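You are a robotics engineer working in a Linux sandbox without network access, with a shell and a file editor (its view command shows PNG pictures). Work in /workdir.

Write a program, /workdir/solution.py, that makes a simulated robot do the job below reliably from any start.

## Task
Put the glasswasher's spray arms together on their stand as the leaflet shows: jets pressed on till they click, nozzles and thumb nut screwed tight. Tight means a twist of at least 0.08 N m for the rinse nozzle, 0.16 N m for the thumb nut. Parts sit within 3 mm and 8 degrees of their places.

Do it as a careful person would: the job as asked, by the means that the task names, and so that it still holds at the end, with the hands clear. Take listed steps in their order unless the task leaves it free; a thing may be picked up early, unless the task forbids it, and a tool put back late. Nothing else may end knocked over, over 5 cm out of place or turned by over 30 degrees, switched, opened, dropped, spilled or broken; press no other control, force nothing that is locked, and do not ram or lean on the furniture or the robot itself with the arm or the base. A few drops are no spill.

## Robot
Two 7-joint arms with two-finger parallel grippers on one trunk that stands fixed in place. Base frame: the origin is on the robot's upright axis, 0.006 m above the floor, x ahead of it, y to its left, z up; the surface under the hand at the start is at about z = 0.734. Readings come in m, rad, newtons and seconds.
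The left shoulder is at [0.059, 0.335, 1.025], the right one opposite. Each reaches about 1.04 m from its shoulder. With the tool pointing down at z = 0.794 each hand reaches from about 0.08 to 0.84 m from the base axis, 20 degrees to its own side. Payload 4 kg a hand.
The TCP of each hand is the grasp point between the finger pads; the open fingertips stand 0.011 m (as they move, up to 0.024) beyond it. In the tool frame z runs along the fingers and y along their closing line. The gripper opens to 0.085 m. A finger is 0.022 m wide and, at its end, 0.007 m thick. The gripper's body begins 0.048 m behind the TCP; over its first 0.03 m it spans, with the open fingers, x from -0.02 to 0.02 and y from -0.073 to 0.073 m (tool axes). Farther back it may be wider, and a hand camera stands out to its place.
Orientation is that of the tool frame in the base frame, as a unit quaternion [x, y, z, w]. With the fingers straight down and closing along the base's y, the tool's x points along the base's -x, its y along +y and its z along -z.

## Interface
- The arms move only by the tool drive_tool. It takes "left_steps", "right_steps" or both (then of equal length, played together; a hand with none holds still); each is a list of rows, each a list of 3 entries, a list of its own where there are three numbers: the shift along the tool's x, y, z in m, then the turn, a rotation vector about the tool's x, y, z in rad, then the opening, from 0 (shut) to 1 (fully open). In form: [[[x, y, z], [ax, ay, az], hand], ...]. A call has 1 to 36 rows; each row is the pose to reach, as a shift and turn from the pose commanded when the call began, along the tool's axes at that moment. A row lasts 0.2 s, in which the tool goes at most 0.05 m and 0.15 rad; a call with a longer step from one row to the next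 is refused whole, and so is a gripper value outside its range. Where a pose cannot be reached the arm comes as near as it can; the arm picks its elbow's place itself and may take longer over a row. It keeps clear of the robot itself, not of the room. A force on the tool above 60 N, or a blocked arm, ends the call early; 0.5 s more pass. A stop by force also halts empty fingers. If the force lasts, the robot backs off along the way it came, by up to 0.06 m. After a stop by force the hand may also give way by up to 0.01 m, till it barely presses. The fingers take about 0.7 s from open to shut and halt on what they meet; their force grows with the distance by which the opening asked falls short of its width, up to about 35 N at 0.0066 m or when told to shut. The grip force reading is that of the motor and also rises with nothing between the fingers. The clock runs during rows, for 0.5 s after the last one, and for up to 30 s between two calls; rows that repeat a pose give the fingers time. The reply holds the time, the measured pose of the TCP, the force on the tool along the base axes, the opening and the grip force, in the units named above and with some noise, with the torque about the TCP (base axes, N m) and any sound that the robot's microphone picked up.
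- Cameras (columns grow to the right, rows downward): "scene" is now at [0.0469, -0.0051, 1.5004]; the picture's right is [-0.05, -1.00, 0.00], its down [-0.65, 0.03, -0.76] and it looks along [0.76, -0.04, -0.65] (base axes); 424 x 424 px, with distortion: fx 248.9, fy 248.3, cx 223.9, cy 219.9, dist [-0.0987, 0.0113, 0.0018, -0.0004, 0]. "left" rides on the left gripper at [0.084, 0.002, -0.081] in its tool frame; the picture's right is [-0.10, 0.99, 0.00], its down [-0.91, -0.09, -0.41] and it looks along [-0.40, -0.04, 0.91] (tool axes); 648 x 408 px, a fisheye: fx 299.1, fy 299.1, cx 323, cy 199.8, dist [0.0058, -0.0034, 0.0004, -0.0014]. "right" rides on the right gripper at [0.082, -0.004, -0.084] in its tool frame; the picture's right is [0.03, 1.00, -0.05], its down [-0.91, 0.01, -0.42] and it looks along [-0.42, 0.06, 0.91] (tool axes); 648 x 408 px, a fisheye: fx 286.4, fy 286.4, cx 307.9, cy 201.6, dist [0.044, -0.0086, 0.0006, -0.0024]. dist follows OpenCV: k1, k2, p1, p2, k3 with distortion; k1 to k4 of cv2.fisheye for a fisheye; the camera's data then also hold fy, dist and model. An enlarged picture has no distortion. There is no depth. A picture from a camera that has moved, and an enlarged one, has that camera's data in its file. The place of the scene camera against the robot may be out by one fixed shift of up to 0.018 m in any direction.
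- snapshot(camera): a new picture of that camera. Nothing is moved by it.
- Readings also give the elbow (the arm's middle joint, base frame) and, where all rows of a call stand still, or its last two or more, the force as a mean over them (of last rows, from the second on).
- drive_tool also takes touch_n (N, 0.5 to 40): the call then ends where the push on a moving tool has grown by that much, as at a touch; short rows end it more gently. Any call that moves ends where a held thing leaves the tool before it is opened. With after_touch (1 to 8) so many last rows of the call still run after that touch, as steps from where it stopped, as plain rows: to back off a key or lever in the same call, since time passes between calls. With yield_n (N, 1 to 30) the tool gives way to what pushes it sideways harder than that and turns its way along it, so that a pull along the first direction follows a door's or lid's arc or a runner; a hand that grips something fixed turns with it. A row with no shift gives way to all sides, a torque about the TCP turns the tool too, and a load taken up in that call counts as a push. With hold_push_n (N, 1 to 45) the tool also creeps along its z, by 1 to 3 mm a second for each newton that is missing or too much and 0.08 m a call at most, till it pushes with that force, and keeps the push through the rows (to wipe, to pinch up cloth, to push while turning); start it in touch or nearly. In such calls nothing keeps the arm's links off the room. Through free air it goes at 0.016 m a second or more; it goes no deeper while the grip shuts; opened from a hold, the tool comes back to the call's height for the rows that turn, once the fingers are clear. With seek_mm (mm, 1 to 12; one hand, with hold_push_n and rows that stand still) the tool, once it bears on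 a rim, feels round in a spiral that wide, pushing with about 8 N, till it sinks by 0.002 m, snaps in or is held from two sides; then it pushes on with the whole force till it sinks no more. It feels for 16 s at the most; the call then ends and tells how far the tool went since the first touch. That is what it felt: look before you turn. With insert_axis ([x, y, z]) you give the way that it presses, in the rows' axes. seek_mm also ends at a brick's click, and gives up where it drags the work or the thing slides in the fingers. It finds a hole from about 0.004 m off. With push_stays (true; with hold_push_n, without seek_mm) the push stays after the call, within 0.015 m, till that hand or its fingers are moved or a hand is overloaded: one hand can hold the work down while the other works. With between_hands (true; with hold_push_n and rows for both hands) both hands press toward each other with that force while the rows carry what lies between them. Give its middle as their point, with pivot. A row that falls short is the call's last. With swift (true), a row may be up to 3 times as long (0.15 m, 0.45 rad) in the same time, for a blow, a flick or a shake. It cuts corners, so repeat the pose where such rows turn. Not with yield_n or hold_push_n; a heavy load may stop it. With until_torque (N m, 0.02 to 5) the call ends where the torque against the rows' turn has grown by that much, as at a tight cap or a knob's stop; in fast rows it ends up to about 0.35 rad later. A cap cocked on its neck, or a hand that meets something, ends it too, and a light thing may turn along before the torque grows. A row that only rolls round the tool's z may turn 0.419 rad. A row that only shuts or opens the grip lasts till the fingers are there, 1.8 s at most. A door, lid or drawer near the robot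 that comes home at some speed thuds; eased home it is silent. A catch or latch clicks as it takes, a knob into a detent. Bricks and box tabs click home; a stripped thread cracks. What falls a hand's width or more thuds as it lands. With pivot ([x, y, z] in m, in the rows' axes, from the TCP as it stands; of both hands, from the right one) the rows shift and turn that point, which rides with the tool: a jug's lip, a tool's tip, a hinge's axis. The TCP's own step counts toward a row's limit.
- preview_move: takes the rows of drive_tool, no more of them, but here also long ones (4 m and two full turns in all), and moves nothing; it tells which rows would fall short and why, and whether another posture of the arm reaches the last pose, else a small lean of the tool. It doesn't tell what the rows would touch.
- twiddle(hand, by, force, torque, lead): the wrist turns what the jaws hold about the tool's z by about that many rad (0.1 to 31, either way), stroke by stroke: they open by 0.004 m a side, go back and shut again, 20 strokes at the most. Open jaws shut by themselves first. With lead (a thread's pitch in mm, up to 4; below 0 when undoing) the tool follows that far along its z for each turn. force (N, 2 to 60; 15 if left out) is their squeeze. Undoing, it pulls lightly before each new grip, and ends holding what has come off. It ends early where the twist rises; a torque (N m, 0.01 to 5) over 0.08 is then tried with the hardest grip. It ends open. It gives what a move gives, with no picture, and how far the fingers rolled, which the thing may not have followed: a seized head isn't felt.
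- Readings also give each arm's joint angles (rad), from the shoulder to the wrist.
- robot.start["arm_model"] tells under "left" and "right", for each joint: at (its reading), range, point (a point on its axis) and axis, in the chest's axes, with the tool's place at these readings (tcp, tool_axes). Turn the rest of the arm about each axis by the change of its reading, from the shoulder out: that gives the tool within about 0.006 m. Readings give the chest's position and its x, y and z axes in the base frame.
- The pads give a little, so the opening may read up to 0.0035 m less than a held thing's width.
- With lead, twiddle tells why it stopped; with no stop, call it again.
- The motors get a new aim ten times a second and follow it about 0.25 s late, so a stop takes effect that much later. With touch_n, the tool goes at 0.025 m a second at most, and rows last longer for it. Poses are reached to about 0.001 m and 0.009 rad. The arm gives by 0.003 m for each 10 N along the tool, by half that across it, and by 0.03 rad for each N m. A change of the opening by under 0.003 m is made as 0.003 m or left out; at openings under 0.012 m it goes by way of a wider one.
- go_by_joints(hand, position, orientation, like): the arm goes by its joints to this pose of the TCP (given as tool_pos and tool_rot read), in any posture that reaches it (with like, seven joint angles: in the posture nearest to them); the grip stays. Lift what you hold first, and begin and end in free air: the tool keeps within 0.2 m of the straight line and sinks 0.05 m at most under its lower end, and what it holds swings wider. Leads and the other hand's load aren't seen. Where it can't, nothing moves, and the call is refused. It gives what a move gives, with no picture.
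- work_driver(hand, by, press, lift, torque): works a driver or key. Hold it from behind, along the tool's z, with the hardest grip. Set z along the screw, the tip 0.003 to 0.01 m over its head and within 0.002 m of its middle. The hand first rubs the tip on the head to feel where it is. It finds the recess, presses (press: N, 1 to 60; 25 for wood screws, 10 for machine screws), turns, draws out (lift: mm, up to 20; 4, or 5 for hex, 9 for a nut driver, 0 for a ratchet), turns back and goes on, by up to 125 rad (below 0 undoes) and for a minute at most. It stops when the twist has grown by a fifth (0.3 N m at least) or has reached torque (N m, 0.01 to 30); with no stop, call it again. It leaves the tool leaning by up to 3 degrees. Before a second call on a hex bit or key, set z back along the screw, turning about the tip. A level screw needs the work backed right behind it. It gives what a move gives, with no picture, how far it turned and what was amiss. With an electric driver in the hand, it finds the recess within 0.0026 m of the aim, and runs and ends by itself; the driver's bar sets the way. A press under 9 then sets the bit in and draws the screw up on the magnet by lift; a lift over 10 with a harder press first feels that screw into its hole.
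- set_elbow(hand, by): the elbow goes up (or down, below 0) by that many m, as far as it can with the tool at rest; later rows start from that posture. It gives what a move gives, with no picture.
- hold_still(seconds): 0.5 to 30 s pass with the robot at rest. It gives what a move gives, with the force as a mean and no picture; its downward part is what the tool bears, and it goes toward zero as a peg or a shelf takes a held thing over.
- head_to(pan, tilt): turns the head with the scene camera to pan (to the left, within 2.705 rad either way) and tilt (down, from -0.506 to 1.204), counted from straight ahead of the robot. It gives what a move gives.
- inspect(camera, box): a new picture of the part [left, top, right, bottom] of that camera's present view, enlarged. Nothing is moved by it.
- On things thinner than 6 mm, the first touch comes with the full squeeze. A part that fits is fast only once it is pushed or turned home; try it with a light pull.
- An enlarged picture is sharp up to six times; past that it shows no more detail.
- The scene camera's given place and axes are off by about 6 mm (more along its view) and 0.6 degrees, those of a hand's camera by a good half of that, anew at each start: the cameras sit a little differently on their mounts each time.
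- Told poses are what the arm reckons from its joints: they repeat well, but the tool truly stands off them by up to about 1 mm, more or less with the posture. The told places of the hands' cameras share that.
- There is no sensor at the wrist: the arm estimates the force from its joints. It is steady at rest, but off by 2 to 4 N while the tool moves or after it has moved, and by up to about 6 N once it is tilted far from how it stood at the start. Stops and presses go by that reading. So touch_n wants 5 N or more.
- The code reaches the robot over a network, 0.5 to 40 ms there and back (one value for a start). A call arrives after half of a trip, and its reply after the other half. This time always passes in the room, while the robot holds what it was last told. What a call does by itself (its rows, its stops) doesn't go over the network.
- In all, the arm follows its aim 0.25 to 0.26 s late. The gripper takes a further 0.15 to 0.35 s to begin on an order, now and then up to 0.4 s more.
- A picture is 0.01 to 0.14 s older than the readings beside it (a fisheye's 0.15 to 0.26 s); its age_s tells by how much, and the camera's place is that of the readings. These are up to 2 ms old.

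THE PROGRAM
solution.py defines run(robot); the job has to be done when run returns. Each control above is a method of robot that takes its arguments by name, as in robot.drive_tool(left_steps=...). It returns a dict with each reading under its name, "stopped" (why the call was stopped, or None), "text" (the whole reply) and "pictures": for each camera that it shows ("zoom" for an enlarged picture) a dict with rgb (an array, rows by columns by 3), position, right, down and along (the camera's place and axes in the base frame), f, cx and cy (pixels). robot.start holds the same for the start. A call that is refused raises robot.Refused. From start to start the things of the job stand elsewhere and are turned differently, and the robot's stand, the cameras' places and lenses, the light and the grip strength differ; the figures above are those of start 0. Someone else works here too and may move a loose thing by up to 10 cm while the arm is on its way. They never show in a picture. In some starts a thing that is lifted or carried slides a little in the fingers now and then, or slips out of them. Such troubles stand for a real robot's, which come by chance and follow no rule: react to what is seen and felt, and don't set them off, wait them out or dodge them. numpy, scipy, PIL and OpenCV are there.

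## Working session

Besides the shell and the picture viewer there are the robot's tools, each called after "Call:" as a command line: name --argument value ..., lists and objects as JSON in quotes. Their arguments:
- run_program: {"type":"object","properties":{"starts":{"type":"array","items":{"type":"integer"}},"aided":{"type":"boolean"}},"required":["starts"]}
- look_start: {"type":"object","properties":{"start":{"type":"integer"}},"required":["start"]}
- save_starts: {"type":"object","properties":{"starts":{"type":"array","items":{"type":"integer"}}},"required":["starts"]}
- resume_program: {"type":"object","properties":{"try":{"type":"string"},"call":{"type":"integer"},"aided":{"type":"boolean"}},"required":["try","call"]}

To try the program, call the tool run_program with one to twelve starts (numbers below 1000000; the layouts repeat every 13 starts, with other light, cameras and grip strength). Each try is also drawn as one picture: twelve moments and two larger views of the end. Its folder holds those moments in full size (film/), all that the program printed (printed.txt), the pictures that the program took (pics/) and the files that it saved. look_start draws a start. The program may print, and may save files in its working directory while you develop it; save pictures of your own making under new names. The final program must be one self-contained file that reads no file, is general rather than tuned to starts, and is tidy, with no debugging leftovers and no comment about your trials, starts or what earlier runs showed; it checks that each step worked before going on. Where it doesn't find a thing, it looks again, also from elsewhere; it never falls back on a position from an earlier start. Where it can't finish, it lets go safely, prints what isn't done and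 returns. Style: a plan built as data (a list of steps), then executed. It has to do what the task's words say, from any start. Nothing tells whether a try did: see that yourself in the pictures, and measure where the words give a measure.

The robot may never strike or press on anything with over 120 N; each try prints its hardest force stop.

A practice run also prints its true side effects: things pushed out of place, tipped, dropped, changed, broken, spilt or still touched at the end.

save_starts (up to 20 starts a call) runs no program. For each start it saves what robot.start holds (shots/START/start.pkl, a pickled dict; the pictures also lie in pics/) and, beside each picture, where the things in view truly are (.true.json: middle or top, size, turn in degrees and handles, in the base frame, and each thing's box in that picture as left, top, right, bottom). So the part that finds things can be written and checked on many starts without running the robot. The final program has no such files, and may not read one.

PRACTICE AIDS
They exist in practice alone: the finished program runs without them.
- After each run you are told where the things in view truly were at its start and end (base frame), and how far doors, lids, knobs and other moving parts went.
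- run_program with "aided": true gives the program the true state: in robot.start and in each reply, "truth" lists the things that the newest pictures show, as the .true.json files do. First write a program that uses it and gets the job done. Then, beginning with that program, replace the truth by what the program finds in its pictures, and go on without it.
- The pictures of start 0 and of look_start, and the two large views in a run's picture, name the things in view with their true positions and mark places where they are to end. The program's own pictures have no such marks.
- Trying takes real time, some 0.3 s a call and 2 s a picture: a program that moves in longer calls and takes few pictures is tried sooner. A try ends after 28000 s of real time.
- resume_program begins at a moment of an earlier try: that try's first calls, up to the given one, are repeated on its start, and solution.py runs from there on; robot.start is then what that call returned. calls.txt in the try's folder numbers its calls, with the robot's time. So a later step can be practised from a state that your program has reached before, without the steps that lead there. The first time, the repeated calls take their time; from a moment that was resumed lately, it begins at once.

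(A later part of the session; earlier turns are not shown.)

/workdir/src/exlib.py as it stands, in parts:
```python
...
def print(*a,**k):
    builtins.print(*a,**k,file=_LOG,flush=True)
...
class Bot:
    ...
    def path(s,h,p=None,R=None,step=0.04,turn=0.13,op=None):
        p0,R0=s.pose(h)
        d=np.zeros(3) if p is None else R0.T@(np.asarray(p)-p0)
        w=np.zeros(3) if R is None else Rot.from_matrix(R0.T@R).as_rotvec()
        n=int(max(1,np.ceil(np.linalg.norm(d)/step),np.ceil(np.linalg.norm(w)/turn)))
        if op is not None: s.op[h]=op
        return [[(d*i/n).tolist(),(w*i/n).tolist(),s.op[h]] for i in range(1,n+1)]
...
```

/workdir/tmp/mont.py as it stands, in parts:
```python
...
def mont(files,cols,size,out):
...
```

View /workdir/tmp/a.png

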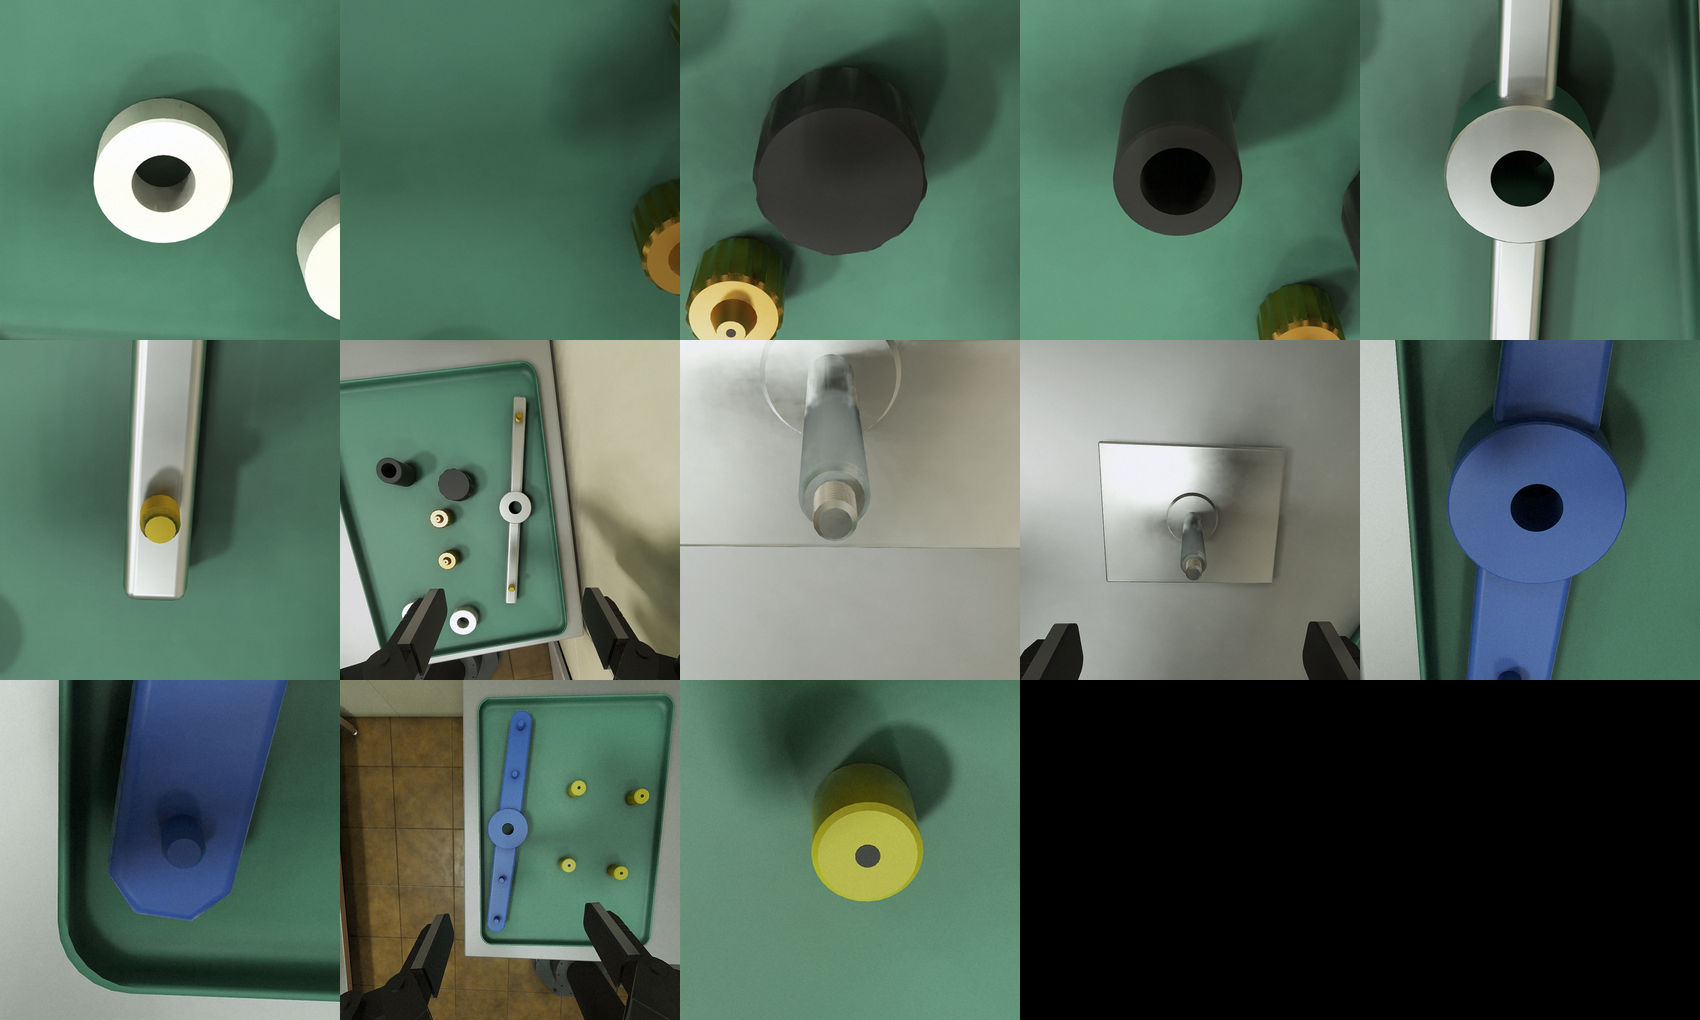

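```bash
cd /workdir && cat src/exlib.py && ls runs shots tmp src
```

```text
import numpy as np, cv2, pickle, time
from scipy.spatial.transform import Rotation as Rot
import builtins
_LOG=open('log.txt','w')
def print(*a,**k):
    builtins.print(*a,**k,file=_LOG,flush=True)
np.set_printoptions(precision=4,suppress=True,linewidth=200)
def unit(v):
    v=np.asarray(v,float); return v/np.linalg.norm(v)
def toolR(yaw,lean=0.0):
    """tool x (camera side) heads along yaw; fingers lean toward that side by lean"""
    c,s=np.cos(yaw),np.sin(yaw)
    R=np.array([[c,s,0],[s,-c,0],[0,0,-1.0]])
    return R@Rot.from_rotvec([0,lean,0]).as_matrix()
def project(pic,P):
    P=np.atleast_2d(P)-pic['position']
    x,y,z=P@pic['right'],P@pic['down'],P@pic['along']
    m=pic.get('model'); k=pic.get('dist')
    if m=='fisheye':
        r=np.hypot(x,y)+1e-12; t=np.arctan2(r,z); d=t*(1+k[0]*t**2+k[1]*t**4+k[2]*t**6+k[3]*t**8)
        u,v=x*d/r,y*d/r
    elif m=='radial':
        a,b=x/z,y/z; r2=a*a+b*b; g=1+k[0]*r2+k[1]*r2**2+k[4]*r2**3
        u=a*g+2*k[2]*a*b+k[3]*(r2+2*a*a); v=b*g+k[2]*(r2+2*b*b)+2*k[3]*a*b
    else: u,v=x/z,y/z
    return np.c_[u*pic['f']+pic['cx'],v*pic.get('fy',pic['f'])+pic['cy']]
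class Bot:
    def __init__(s,robot):
        s.r=robot; s.last=robot.start; s.op={'left':1.0,'right':1.0}; s.log=[]; s.cam={}; s.n=0
        s.truth=robot.start.get('truth')
        for h in ('left','right'):
            pic=robot.start['pictures'].get(h) or robot.snapshot(camera=h)['pictures'][h]
            p,R=s.pose(h); c={k:v for k,v in pic.items() if k!='rgb'}
            c['position']=R.T@(pic['position']-p)
            for k in('right','down','along'): c[k]=R.T@pic[k]
            s.cam[h]=c
            s.op[h]=0.0 if s.last[h+'_gripper_force']>10 else min(1,s.last[h+'_finger_gap']/0.085)
    def pose(s,h):
        return np.array(s.last[h+'_tool_pos']),Rot.from_quat(s.last[h+'_tool_rot']).as_matrix()
    def call(s,name,**kw):
        r=getattr(s.r,name)(**kw)
        if 't' in r: s.last=r
        if 'truth' in r: s.truth=r['truth']
        return r
    def say(s,h,tag=''):
        r=s.last
        extra=[l for l in r['text'].split('\n') if not l.startswith(('t:','left_','right_','chest','head pan','truth','left joints','right joints'))]
        print(tag,'t',r['t'],'p',r[h+'_tool_pos'],'F',r[h+'_contact_force'],'T',r[h+'_ft_torque'],'gap',r[h+'_finger_gap'],'gf',r[h+'_gripper_force'],'|',' / '.join(extra))
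    def path(s,h,p=None,R=None,step=0.04,turn=0.13,op=None):
        p0,R0=s.pose(h)
        d=np.zeros(3) if p is None else R0.T@(np.asarray(p)-p0)
        w=np.zeros(3) if R is None else Rot.from_matrix(R0.T@R).as_rotvec()
        n=int(max(1,np.ceil(np.linalg.norm(d)/step),np.ceil(np.linalg.norm(w)/turn)))
        if op is not None: s.op[h]=op
        return [[(d*i/n).tolist(),(w*i/n).tolist(),s.op[h]] for i in range(1,n+1)]
    def move(s,h,p=None,R=None,step=0.04,turn=0.13,op=None,hold=0,**kw):
        for _ in range(6):
            rows=s.path(h,p,R,step,turn,op); rows+= [rows[-1]]*hold
            r=s.call('drive_tool',**{h+'_steps':rows[:36]},**kw)
            if len(rows)<=36 or r['stopped']: return r
    def still(s,h,n=1,op=None,**kw):
        if op is not None: s.op[h]=op
        return s.call('drive_tool',**{h+'_steps':[[[0,0,0],[0,0,0],s.op[h]]]*n},**kw)
    def keep(s,tag,cam,pic):
        s.log.append(dict(tag=tag,cam=cam,pic=pic,read={k:v for k,v in s.last.items() if k not in('pictures','text','truth')},truth=s.truth))
        return pic
    def snap(s,cam,tag=''):
        return s.keep(tag,cam,s.call('snapshot',camera=cam)['pictures'][cam])
    def zoom(s,cam,P,half,tag='',pic=None):
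        if pic is None:
            p,R=s.pose(cam); u,v=project(s.cam[cam],R.T@(np.asarray(P)-p))[0]; W,H=648,408
        else:
            u,v=project(pic,P)[0]; H,W=pic['rgb'].shape[:2]
        u=int(np.clip(u,half,W-half)); v=int(np.clip(v,half,H-half))
        return s.keep(tag,cam,s.call('inspect',camera=cam,box=[u-half,v-half,u+half,v+half])['pictures']['zoom'])
    def save(s):
        pickle.dump(s.log,open('log.pkl','wb'))
    def things(s,name): return [t for t in s.truth if t['name']==name]
class Kin:
    def __init__(s,start,h):
        m=start['arm_model'][h]; s.c=np.array(start['chest position'])
        s.at=np.array(m['at']); s.pt=np.array(m['point'])+s.c; s.ax=np.array([unit(a) for a in m['axis']]); s.rng=np.array(m['range'])
        s.tcp=np.array(m['tcp'])+s.c; s.R=np.array(m['tool_axes']).T
    def fk(s,q):
        R=np.eye(3); t=np.zeros(3); P=[];A=[]
        for i in range(7):
            p=R@s.pt[i]+t; a=R@s.ax[i]; P.append(p);A.append(a)
            Q=cv2.Rodrigues(a*(q[i]-s.at[i]))[0]; R=Q@R; t=Q@(t-p)+p
        return R@s.tcp+t,R@s.R,np.array(P),np.array(A)
    def ik(s,p,R,q=None,q3=0.0):
        if q is None:
            w=p-0.309*R[:,2]-s.pt[0]; az=np.arctan2(w[1],w[0]); yaw=np.arctan2(R[0,1],-R[1,1])
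            q=np.array([az*s.ax[0][2],0.7,0,1.0,0,1.2,((yaw-az+np.pi)%(2*np.pi)-np.pi)*s.ax[0][2]])
        q=np.array(q,float); q[2]=q3; fr=[0,1,3,4,5,6]
        for _ in range(60):
            t,Q,P,A=s.fk(q); e=np.r_[p-t,Rot.from_matrix(R@Q.T).as_rotvec()]
            if np.abs(e).max()<1e-4: return q
            J=np.vstack([np.cross(A,t-P).T,A.T])[:,fr]
            d=J.T@np.linalg.solve(J@J.T+1e-4*np.eye(6),e); q[fr]+=d*min(1,0.3/np.abs(d).max()); q=np.clip(q,s.rng[:,0],s.rng[:,1])
        return None
def upright(b,kin,h,p,R):
    q=kin.ik(np.array(p),R); print('ik',None if q is None else q.round(2))
    return b.call('go_by_joints',hand=h,position=list(map(float,p)),orientation=Rot.from_matrix(R).as_quat().tolist(),like=q.tolist())
SH={'left':np.array([0.06,0.33,1.025]),'right':np.array([0.06,-0.33,1.025])}
def azim(h,p): return np.arctan2(p[1]-SH[h][1],p[0]-SH[h][0])
def jq(b,h): print('    q',b.last[h+'_joint angles'],'elbow',b.last[h+'_elbow'])
Z=np.array([0,0,1.0])
def show(b,*names):
    for t in b.truth:
        if t['name'] in names: print('     ',t['name'],t['centre'],t['yaw'],t['tilt'],t['foot_top_z'])
def where(b,name,near=None):
    c=[t for t in b.truth if t['name']==name]
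    if near is not None: c.sort(key=lambda t:np.linalg.norm(np.array(t['centre'])[:len(near)]-near))
    return np.array(c[0]['centre']),np.radians(c[0]['yaw']),c[0]['foot_top_z']
def U(a): return np.array([np.cos(a),np.sin(a),0])
def rel(b,h,d,n=1,op=None,hold=0,w=(0,0,0),**kw):
    R=b.pose(h)[1]
    if op is not None: b.op[h]=op
    d=R.T@np.array(d,float); w=R.T@np.array(w,float)
    rows=[[(d*i/n).tolist(),(w*i/n).tolist(),b.op[h]] for i in range(1,n+1)]
    return b.call('drive_tool',**{h+'_steps':rows+[rows[-1]]*hold},**kw)
def pick(b,h,c,foot,w,yaw,lean,clear=0.003):
    R=toolR(yaw,lean); tip=np.r_[c[:2],foot+clear+0.011*np.sin(abs(lean))]+U(yaw)*0.008*np.sin(lean); p=tip-0.0235*R[:,2]
    b.move(h,p+0.03*Z,R,op=min(1,(w+0.02)/0.085)); b.move(h,p+0.005*Z,R); b.move(h,p,R); b.still(h,1,op=0); b.say(h,'grip')
    p,R=b.pose(h); off=R.T@(np.r_[c[:2],foot]-p); off[1]=0
    rel(b,h,0.18*Z,6)
    return off
def roll(b,h,ang,dz=0,step=0.4,hold=0,**kw):
    n=int(np.ceil(abs(ang)/step))
    rows=[[[0,0,dz*i/n],[0,0,ang*i/n],b.op[h]] for i in range(1,n+1)]
    return b.call('drive_tool',**{h+'_steps':rows+[rows[-1]]*hold},**kw)
runs:
002_start0
003_start0
003_start20
003_start3
003_start8
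004_start0
005_start0
006_start0
007_start0
008_start0
009_start0
010_start0
011_start0
012_start0
013_start0
014_start0
015_start0
017_start0

shots:
0
1
10
11
12
13
14
15
16
17
18
19
2
21
22
23
24
25
26
27
28
29
3
30
31
32
33
4
5
6
7
8
9

src:
exlib.py

tmp:
a.png
b.png
last.sh
mont.py
scenes.png
summ.py
summ.txt
```

View /workdir/start0/pics/000_scene.png

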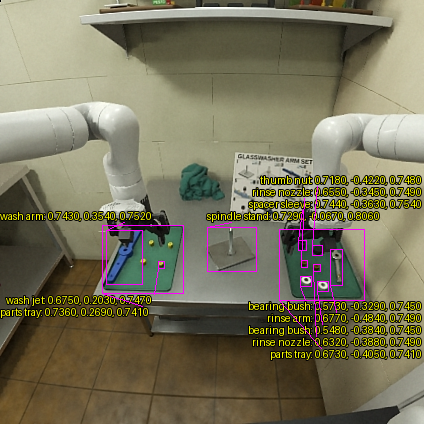

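```bash
cd /workdir && cat tmp/summ.py | head -40; head -c 2500 shots/0/pics/*scene.true.json; echo; python3 -c "
import pickle
s=pickle.load(open('shots/0/start.pkl','rb'))
print(s.keys()); print({k:(v if k!='rgb' else v.shape) for k,v in s['pictures']['scene'].items()}); print(s['arm_model'])
"; cat tmp/mont.py
```

```text
import json,glob,pickle,sys
import numpy as np
from PIL import Image
for s in range(13):
    seen={}
    for f in sorted(glob.glob(f'shots/{s}/pics/*.true.json')):
        for t in json.load(open(f))['things']:
            seen[(t['name'],tuple(t['centre']))]=t
    d=pickle.load(open(f'shots/{s}/start.pkl','rb'))
    print('==',s,d['left_tool_pos'],d['right_tool_pos'])
    for k in sorted(seen):
        t=seen[k]; print('  ',t['name'],t['centre'],t['size'],t['yaw'],t['tilt'],t['foot_top_z'],{a:b for a,b in t.items() if a not in('name','centre','size','yaw','tilt','foot_top_z','box')} or '')
ims=[np.array(Image.open(f'shots/{s}/pics/000_scene.png').convert('RGB'))[120:330] for s in range(13)]
ims+= [ims[0]*0]*2
Image.fromarray(np.vstack([np.hstack(ims[i*3:i*3+3]) for i in range(5)])).save('tmp/scenes.png')
{"time_s": 0.0, "things": [{"name": "spindle stand", "centre": [0.729, -0.067, 0.806], "size": [0.16, 0.128, 0.145], "yaw": -69.0, "tilt": 0, "foot_top_z": [0.734, 0.878], "box": [207, 227, 256, 271]}, {"name": "bearing bush", "centre": [0.573, -0.329, 0.745], "size": [0.034, 0.032, 0.015], "yaw": -89.0, "tilt": 0, "foot_top_z": [0.738, 0.752], "box": [300, 276, 311, 286]}, {"name": "wash arm", "centre": [0.743, 0.354, 0.752], "size": [0.298, 0.051, 0.029], "yaw": -10.0, "tilt": 0, "foot_top_z": [0.738, 0.766], "box": [106, 230, 142, 284]}, {"name": "spacer sleeve", "centre": [0.744, -0.363, 0.754], "size": [0.027, 0.025, 0.032], "yaw": 157.0, "tilt":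 0, "foot_top_z": [0.738, 0.77], "box": [298, 240, 306, 250]}, {"name": "rinse arm", "centre": [0.677, -0.484, 0.749], "size": [0.251, 0.036, 0.023], "yaw": -16.0, "tilt": 0, "foot_top_z": [0.738, 0.761], "box": [330, 249, 342, 285]}, {"name": "bearing bush", "centre": [0.548, -0.384, 0.745], "size": [0.034, 0.032, 0.015], "yaw": 11.0, "tilt": 0, "foot_top_z": [0.738, 0.752], "box": [317, 281, 328, 291]}, {"name": "wash jet", "centre": [0.791, 0.259, 0.747], "size": [0.019, 0.019, 0.019], "yaw": 75.0, "tilt": 0, "foot_top_z": [0.738, 0.757]}, {"name": "wash jet", "centre": [0.689, 0.273, 0.747], "size": [0.019, 0.019, 0.019], "yaw": -137.0, "tilt": 0, "foot_top_z": [0.738, 0.757]}, {"name": "wash jet", "centre": [0.675, 0.203, 0.747], "size": [0.019, 0.019, 0.019], "yaw": 87.0, "tilt": 0, "foot_top_z": [0.738, 0.757], "box": [158, 261, 164, 268]}, {"name": "wash jet", "centre": [0.776, 0.178, 0.747], "size": [0.019, 0.019, 0.019], "yaw": 176.0, "tilt": 0, "foot_top_z": [0.738, 0.757]}, {"name": "rinse nozzle", "centre": [0.655, -0.345, 0.749], "size": [0.022, 0.022, 0.022], "yaw": 145.0, "tilt": 0, "foot_top_z": [0.738, 0.76], "box": [301, 260, 307, 267]}, {"name": "rinse nozzle", "centre": [0.632, -0.388, 0.749], "size": [0.022, 0.022, 0.022], "yaw": -6.0, "tilt": 0, "foot_top_z": [0.738, 0.76], "box": [313, 264, 320, 271]}, {"name": "thumb nut", "centre": [0.718, -0.422, 0.748], "size": [0.036, 0.036, 0.021], "yaw": -159.0, "tilt": 0, "foot_top_z": [0.738, 0.759], "box": [312, 245, 322, 255]}, {"name": "parts tray", "centre": [0.673, -0.405, 0.741], "size": [0.252, 0.345, 0.014], "yaw": -95.0, "tilt": 0, "foot_top_z": [0.733, 0.748], "box": [279, 229, 364, 300]}, {"name": "parts tray", "centre": [0.736, 0.269, 0.741], "size": [0.252, 0.345, 0.014], "yaw": -93.0, "tilt":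 0, "foot_top_z": [0.733, 0.748], "box"
dict_keys(['stopped', 'text', 't', 'left_tool_pos', 'left_tool_rot', 'left_contact_force', 'left_ft_torque', 'left_finger_gap', 'left_gripper_force', 'left_joint angles', 'left_elbow', 'right_tool_pos', 'right_tool_rot', 'right_contact_force', 'right_ft_torque', 'right_finger_gap', 'right_gripper_force', 'right_joint angles', 'right_elbow', 'chest position', 'chest axes', 'head pan, tilt', 'pictures', 'arm_model'])
{'position': array([ 0.0469, -0.0051,  1.5004]), 'right': array([-0.0499, -0.9988,  0.    ]), 'down': array([-0.645 ,  0.0322, -0.7635]), 'along': array([ 0.7625, -0.0381, -0.6458]), 'f': 248.9, 'cx': 223.9, 'cy': 219.9, 'fy': 248.3, 'dist': array([-0.0987,  0.0113,  0.0018, -0.0004,  0.    ]), 'model': 'radial', 'age_s': 0.024, 'rgb': (424, 424, 3)}
{'left': {'at': [-0.12165, 0.51889, -0.73513, 1.36363, 0.34505, 1.38597, 2.53212], 'range': [[-3.05433, 3.05433], [-2.19911, 2.19911], [-3.05433, 3.05433], [0.03491, 2.53073], [-3.05433, 3.05433], [-2.04204, 2.04204], [-3.05433, 3.05433]], 'point': [[0.06, 0.33, -0.1284], [0.0593, 0.3353, 0.0], [0.1621, 0.3543, 0.1827], [0.2626, 0.3618, 0.3675], [0.4276, 0.2394, 0.3319], [0.5129, 0.1797, 0.3126], [0.5132, 0.1793, 0.1452]], 'axis': [[0.0, 0.0, -1.0], [-0.1213, 0.9926, 0.0], [0.4922, 0.0602, 0.8684], [0.4881, 0.807, -0.3325], [0.8066, -0.5626, -0.1813], [0.5721, 0.8202, 0.0001], [0.0022, -0.0014, -1.0]], 'slides': [False, False, False, False, False, False, False], 'tcp': [0.5135, 0.1791, 0.0032], 'tool_axes': [[-1.0, -0.0005, -0.0022], [-0.0005, 1.0, -0.0014], [0.0022, -0.0014, -1.0]]}, 'right': {'at': [-0.33144, 0.4311, -0.76812, 1.56591, 0.30875, 1.2706, 2.65901], 'range': [[-3.05433, 3.05433], [-2.19911, 2.19911], [-3.05433, 3.05433], [0.03491, 2.53073], [-3.05433, 3.05433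], [-2.04204, 2.04204], [-3.05433, 3.05433]], 'point': [[0.06, -0.33, -0.1284], [0.0583, -0.3351, 0.0], [0.1393, -0.3697, 0.1911], [0.2201, -0.3927, 0.3841], [0.3941, -0.2946, 0.3243], [0.4836, -0.2474, 0.2929], [0.4835, -0.2473, 0.1254]], 'axis': [[0.0, 0.0, 1.0], [0.3254, 0.9456, 0.0], [-0.3951, 0.136, -0.9085], [-0.3629, 0.8855, 0.2904], [-0.8458, -0.4437, 0.2961], [-0.4645, 0.8856, 0.0001], [0.0004, 0.0001, 1.0]], 'slides': [False, False, False, False, False, False, False], 'tcp': [0.4834, -0.2473, -0.0166], 'tool_axes': [[-1.0, -0.0006, 0.0004], [-0.0006, 1.0, -0.0001], [-0.0004, -0.0001, -1.0]]}}
import sys,numpy as np
from PIL import Image,ImageDraw
def mont(files,cols,size,out):
    ims=[]
    for f in files:
        im=Image.open(f).convert('RGB') if isinstance(f,str) else Image.fromarray(f)
        k=size/max(im.size); im=im.resize((int(im.size[0]*k),int(im.size[1]*k)),Image.LANCZOS)
        if isinstance(f,str): ImageDraw.Draw(im).text((2,2),f.replace('runs/','').replace('/pics','')[:-4],fill=(255,0,255))
        ims.append(im)
    H=max(i.size[1] for i in ims)
    rows=(len(ims)+cols-1)//cols
    M=Image.new('RGB',(cols*size,rows*H))
    for i,im in enumerate(ims): M.paste(im,((i%cols)*size,(i//cols)*H))
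    M.save(out)
if __name__=='__main__':
    mont(sys.argv[4:],int(sys.argv[2]),int(sys.argv[3]),sys.argv[1])
```

View /workdir/tmp/scenes.png

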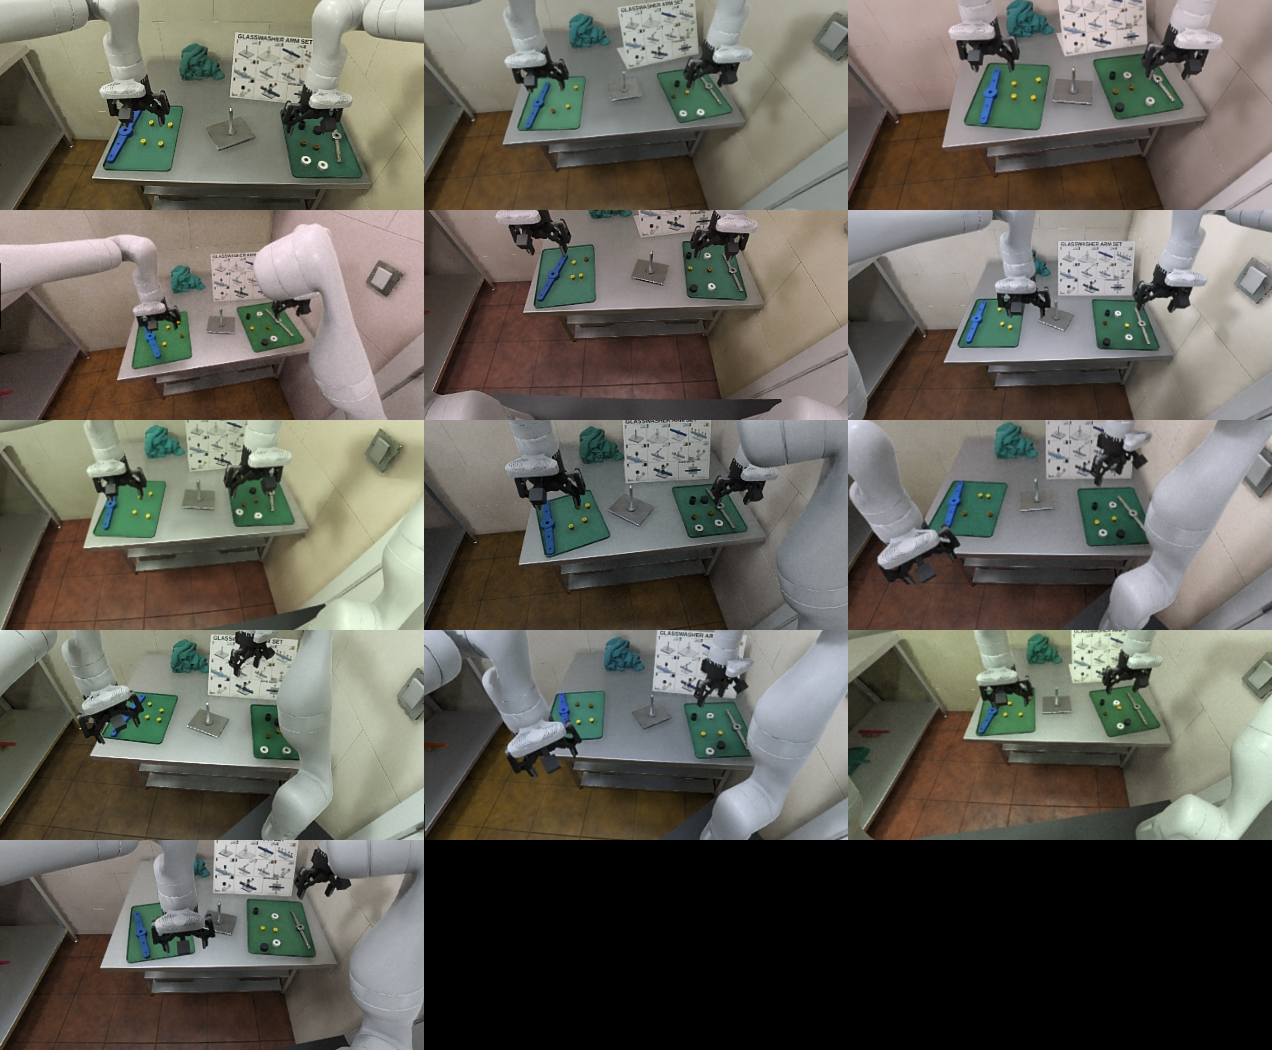

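```bash
cd /workdir && cat > tmp/v.py <<'E'
import sys,pickle
sys.path.insert(0,'tmp')
from mont import mont
L=pickle.load(open(sys.argv[1],'rb'))
idx=list(map(int,sys.argv[4:]))
mont([L[i]['pic']['rgb'] for i in idx],int(sys.argv[2]),int(sys.argv[3]),'tmp/a.png')
for i in idx: print(i,L[i]['tag'],L[i]['pic']['f'],L[i]['pic']['position'],L[i]['pic']['along'])
E
python3 tmp/v.py runs/017_start0/log.pkl 3 500 21 39 23 11 17 18; awk '/^==/{print} /stand|tray|arm/{print}' tmp/summ.txt | cut -c1-90
```

```text
21 rinseall 372.4 [ 0.6717 -0.4776  0.993 ] [-0.1461 -0.0283 -0.9889]
39 washall 342.8 [0.7353 0.3525 1.0056] [-0.1193  0.04   -0.9921]
23 stand 616.7 [ 0.7136 -0.0675  1.034 ] [ 0.0833 -0.0338 -0.996 ]
11 nut 1223.0 [ 0.7157 -0.417   0.9034] [-0.4228 -0.002  -0.9062]
17 rinse 1033.0 [ 0.6755 -0.4797  0.9055] [-0.418   0.0464 -0.9073]
18 stud 1220.9 [ 0.5795 -0.452   0.9047] [-0.4242  0.0433 -0.9045]
== 0 [0.5136, 0.179, 1.0279] [0.4833, -0.2475, 1.0081]
   parts tray [0.673, -0.405, 0.741] [0.252, 0.345, 0.014] -95.0 0 [0.733, 0.748] 
   parts tray [0.736, 0.269, 0.741] [0.252, 0.345, 0.014] -93.0 0 [0.733, 0.748] 
   rinse arm [0.677, -0.484, 0.749] [0.251, 0.036, 0.023] -16.0 0 [0.738, 0.761] 
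   spindle stand [0.729, -0.067, 0.806] [0.16, 0.128, 0.145] -69.0 0 [0.734, 0.878] 
   wash arm [0.743, 0.354, 0.752] [0.298, 0.051, 0.029] -10.0 0 [0.738, 0.766] 
== 1 [0.5131, 0.1761, 1.0158] [0.4584, -0.293, 1.0313]
   parts tray [0.68, -0.388, 0.756] [0.253, 0.303, 0.013] -84.0 0 [0.749, 0.762] 
   parts tray [0.694, 0.234, 0.756] [0.253, 0.303, 0.013] -94.0 0 [0.749, 0.762] 
   rinse arm [0.694, -0.472, 0.763] [0.218, 0.032, 0.02] -172.0 0 [0.753, 0.773] 
   spindle stand [0.724, -0.079, 0.812] [0.139, 0.111, 0.126] -85.0 0 [0.749, 0.875] 
   wash arm [0.679, 0.3, 0.765] [0.259, 0.044, 0.025] 169.0 0 [0.753, 0.778] 
== 2 [0.5101, 0.1867, 1.0497] [0.4784, -0.2577, 1.0534]
   parts tray [0.694, 0.22, 0.747] [0.284, 0.336, 0.014] -94.0 0 [0.74, 0.754] 
   parts tray [0.753, -0.29, 0.747] [0.284, 0.336, 0.014] -79.0 0 [0.74, 0.754] 
   rinse arm [0.757, -0.384, 0.755] [0.241, 0.035, 0.022] -162.0 0 [0.744, 0.766] 
   spindle stand [0.699, -0.029, 0.809] [0.153, 0.123, 0.139] -96.0 0 [0.74, 0.879] 
   wash arm [0.677, 0.295, 0.758] [0.286, 0.049, 0.028] -180.0 0 [0.744, 0.771] 
== 3 [0.5298, 0.1197, 0.9918] [0.5059, -0.3706, 0.9947]
   parts tray [0.688, -0.391, 0.753] [0.281, 0.334, 0.013] -88.0 0 [0.747, 0.76] 
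   parts tray [0.704, 0.187, 0.753] [0.281, 0.334, 0.013] -87.0 0 [0.747, 0.76] 
   rinse arm [0.685, -0.453, 0.762] [0.241, 0.035, 0.022] -163.0 0 [0.751, 0.773] 
   spindle stand [0.726, -0.132, 0.816] [0.153, 0.122, 0.139] -104.0 0 [0.747, 0.886] 
   wash arm [0.699, 0.249, 0.764] [0.286, 0.049, 0.028] -158.0 0 [0.751, 0.778] 
== 4 [0.4828, 0.2495, 1.0453] [0.4983, -0.2168, 1.0192]
   parts tray [0.672, 0.312, 0.737] [0.249, 0.338, 0.014] -81.0 0 [0.73, 0.744] 
   parts tray [0.719, -0.333, 0.737] [0.249, 0.338, 0.014] -92.0 0 [0.73, 0.744] 
   rinse arm [0.696, -0.418, 0.745] [0.225, 0.033, 0.021] -172.0 0 [0.734, 0.755] 
   spindle stand [0.687, -0.054, 0.795] [0.143, 0.114, 0.13] -105.0 0 [0.73, 0.86] 
   wash arm [0.651, 0.363, 0.747] [0.267, 0.045, 0.026] 168.0 0 [0.734, 0.76] 
== 5 [0.4502, 0.0917, 1.0659] [0.4584, -0.2922, 1.0816]
   parts tray [0.692, -0.314, 0.757] [0.274, 0.316, 0.014] -92.0 0 [0.749, 0.764] 
   rinse arm [0.671, -0.402, 0.764] [0.229, 0.033, 0.021] 179.0 0 [0.753, 0.775] 
   spindle stand [0.715, 0.01, 0.815] [0.145, 0.116, 0.132] -116.0 0 [0.749, 0.881] 
   wash arm [0.693, 0.401, 0.766] [0.271, 0.046, 0.026] -179.0 0 [0.753, 0.78] 
== 6 [0.5194, 0.1582, 1.0201] [0.4154, -0.1982, 1.0819]
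   parts tray [0.731, 0.22, 0.751] [0.276, 0.348, 0.013] -101.0 0 [0.744, 0.757] 
   rinse arm [0.703, -0.455, 0.759] [0.234, 0.034, 0.022] -17.0 0 [0.748, 0.77] 
   spindle stand [0.721, -0.096, 0.812] [0.149, 0.119, 0.135] -103.0 0 [0.744, 0.879] 
   wash arm [0.744, 0.321, 0.761] [0.278, 0.047, 0.027] 177.0 0 [0.748, 0.775] 
== 7 [0.4369, 0.1428, 1.0834] [0.5031, -0.3466, 0.9938]
   parts tray [0.684, 0.206, 0.748] [0.257, 0.301, 0.015] -71.0 0 [0.74, 0.755] 
   parts tray [0.711, -0.389, 0.748] [0.257, 0.301, 0.015] -87.0 0 [0.74, 0.755] 
   rinse arm [0.706, -0.442, 0.756] [0.253, 0.037, 0.024] -170.0 0 [0.745, 0.768] 
   spindle stand [0.725, -0.052, 0.813] [0.161, 0.129, 0.146] -127.0 0 [0.74, 0.886] 
   wash arm [0.654, 0.292, 0.759] [0.3, 0.051, 0.029] 14.0 0 [0.745, 0.774] 
== 8 [0.3762, -0.0053, 1.0254] [0.3418, -0.529, 1.0473]
   parts tray [0.375, -0.667, 0.756] [0.268, 0.315, 0.014] -125.0 0 [0.749, 0.763] 
   rinse arm [0.318, -0.724, 0.764] [0.23, 0.033, 0.021] 162.0 0 [0.753, 0.775] 
   spindle stand [0.632, -0.458, 0.816] [0.146, 0.117, 0.133] -121.0 0 [0.749, 0.882] 
   wash arm [0.834, -0.162, 0.766] [0.273, 0.046, 0.026] 146.0 0 [0.753, 0.779] 
== 9 [0.4518, -0.0789, 1.0626] [0.4661, -0.539, 1.0529]
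   glasswasher arm set leaflet [0.653, -0.775, 0.872] [0.42, 0.193, 0.265] -134.0 0 [0.739
   parts tray [0.334, -0.679, 0.746] [0.277, 0.308, 0.014] -131.0 0 [0.739, 0.753] 
   rinse arm [0.277, -0.725, 0.754] [0.239, 0.035, 0.022] 141.0 0 [0.743, 0.765] 
   spindle stand [0.568, -0.441, 0.808] [0.152, 0.121, 0.138] -153.0 0 [0.739, 0.877] 
   wash arm [0.836, -0.176, 0.757] [0.283, 0.048, 0.027] 126.0 0 [0.743, 0.77] 
== 10 [0.3746, -0.0378, 1.0486] [0.3524, -0.5311, 1.0112]
   parts tray [0.381, -0.679, 0.751] [0.254, 0.312, 0.014] -122.0 0 [0.744, 0.758] 
   rinse arm [0.327, -0.739, 0.759] [0.23, 0.033, 0.021] 153.0 0 [0.748, 0.77] 
   spindle stand [0.606, -0.483, 0.811] [0.146, 0.117, 0.133] -96.0 0 [0.744, 0.877] 
   wash arm [0.854, -0.155, 0.761] [0.273, 0.046, 0.026] 166.0 0 [0.748, 0.775] 
== 11 [0.453, 0.0789, 1.0497] [0.4628, -0.2854, 1.0552]
   parts tray [0.635, -0.435, 0.751] [0.282, 0.311, 0.014] -86.0 0 [0.744, 0.757] 
   parts tray [0.711, 0.158, 0.751] [0.282, 0.311, 0.014] -93.0 0 [0.744, 0.757] 
   rinse arm [0.625, -0.508, 0.759] [0.233, 0.034, 0.022] -177.0 0 [0.748, 0.77] 
   spindle stand [0.707, -0.096, 0.811] [0.148, 0.119, 0.135] -95.0 0 [0.744, 0.879] 
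   wash arm [0.699, 0.233, 0.761] [0.277, 0.047, 0.027] -20.0 0 [0.748, 0.774] 
== 12 [0.3762, 0.0116, 1.0462] [0.4922, -0.3883, 1.0738]
   parts tray [0.663, -0.407, 0.743] [0.287, 0.34, 0.014] -103.0 0 [0.736, 0.75] 
   rinse arm [0.624, -0.499, 0.751] [0.236, 0.034, 0.022] -3.0 0 [0.74, 0.762] 
   spindle stand [0.72, -0.136, 0.804] [0.15, 0.12, 0.136] -116.0 0 [0.736, 0.872] 
   wash arm [0.7, 0.218, 0.754] [0.28, 0.047, 0.027] -167.0 0 [0.74, 0.767] 
```

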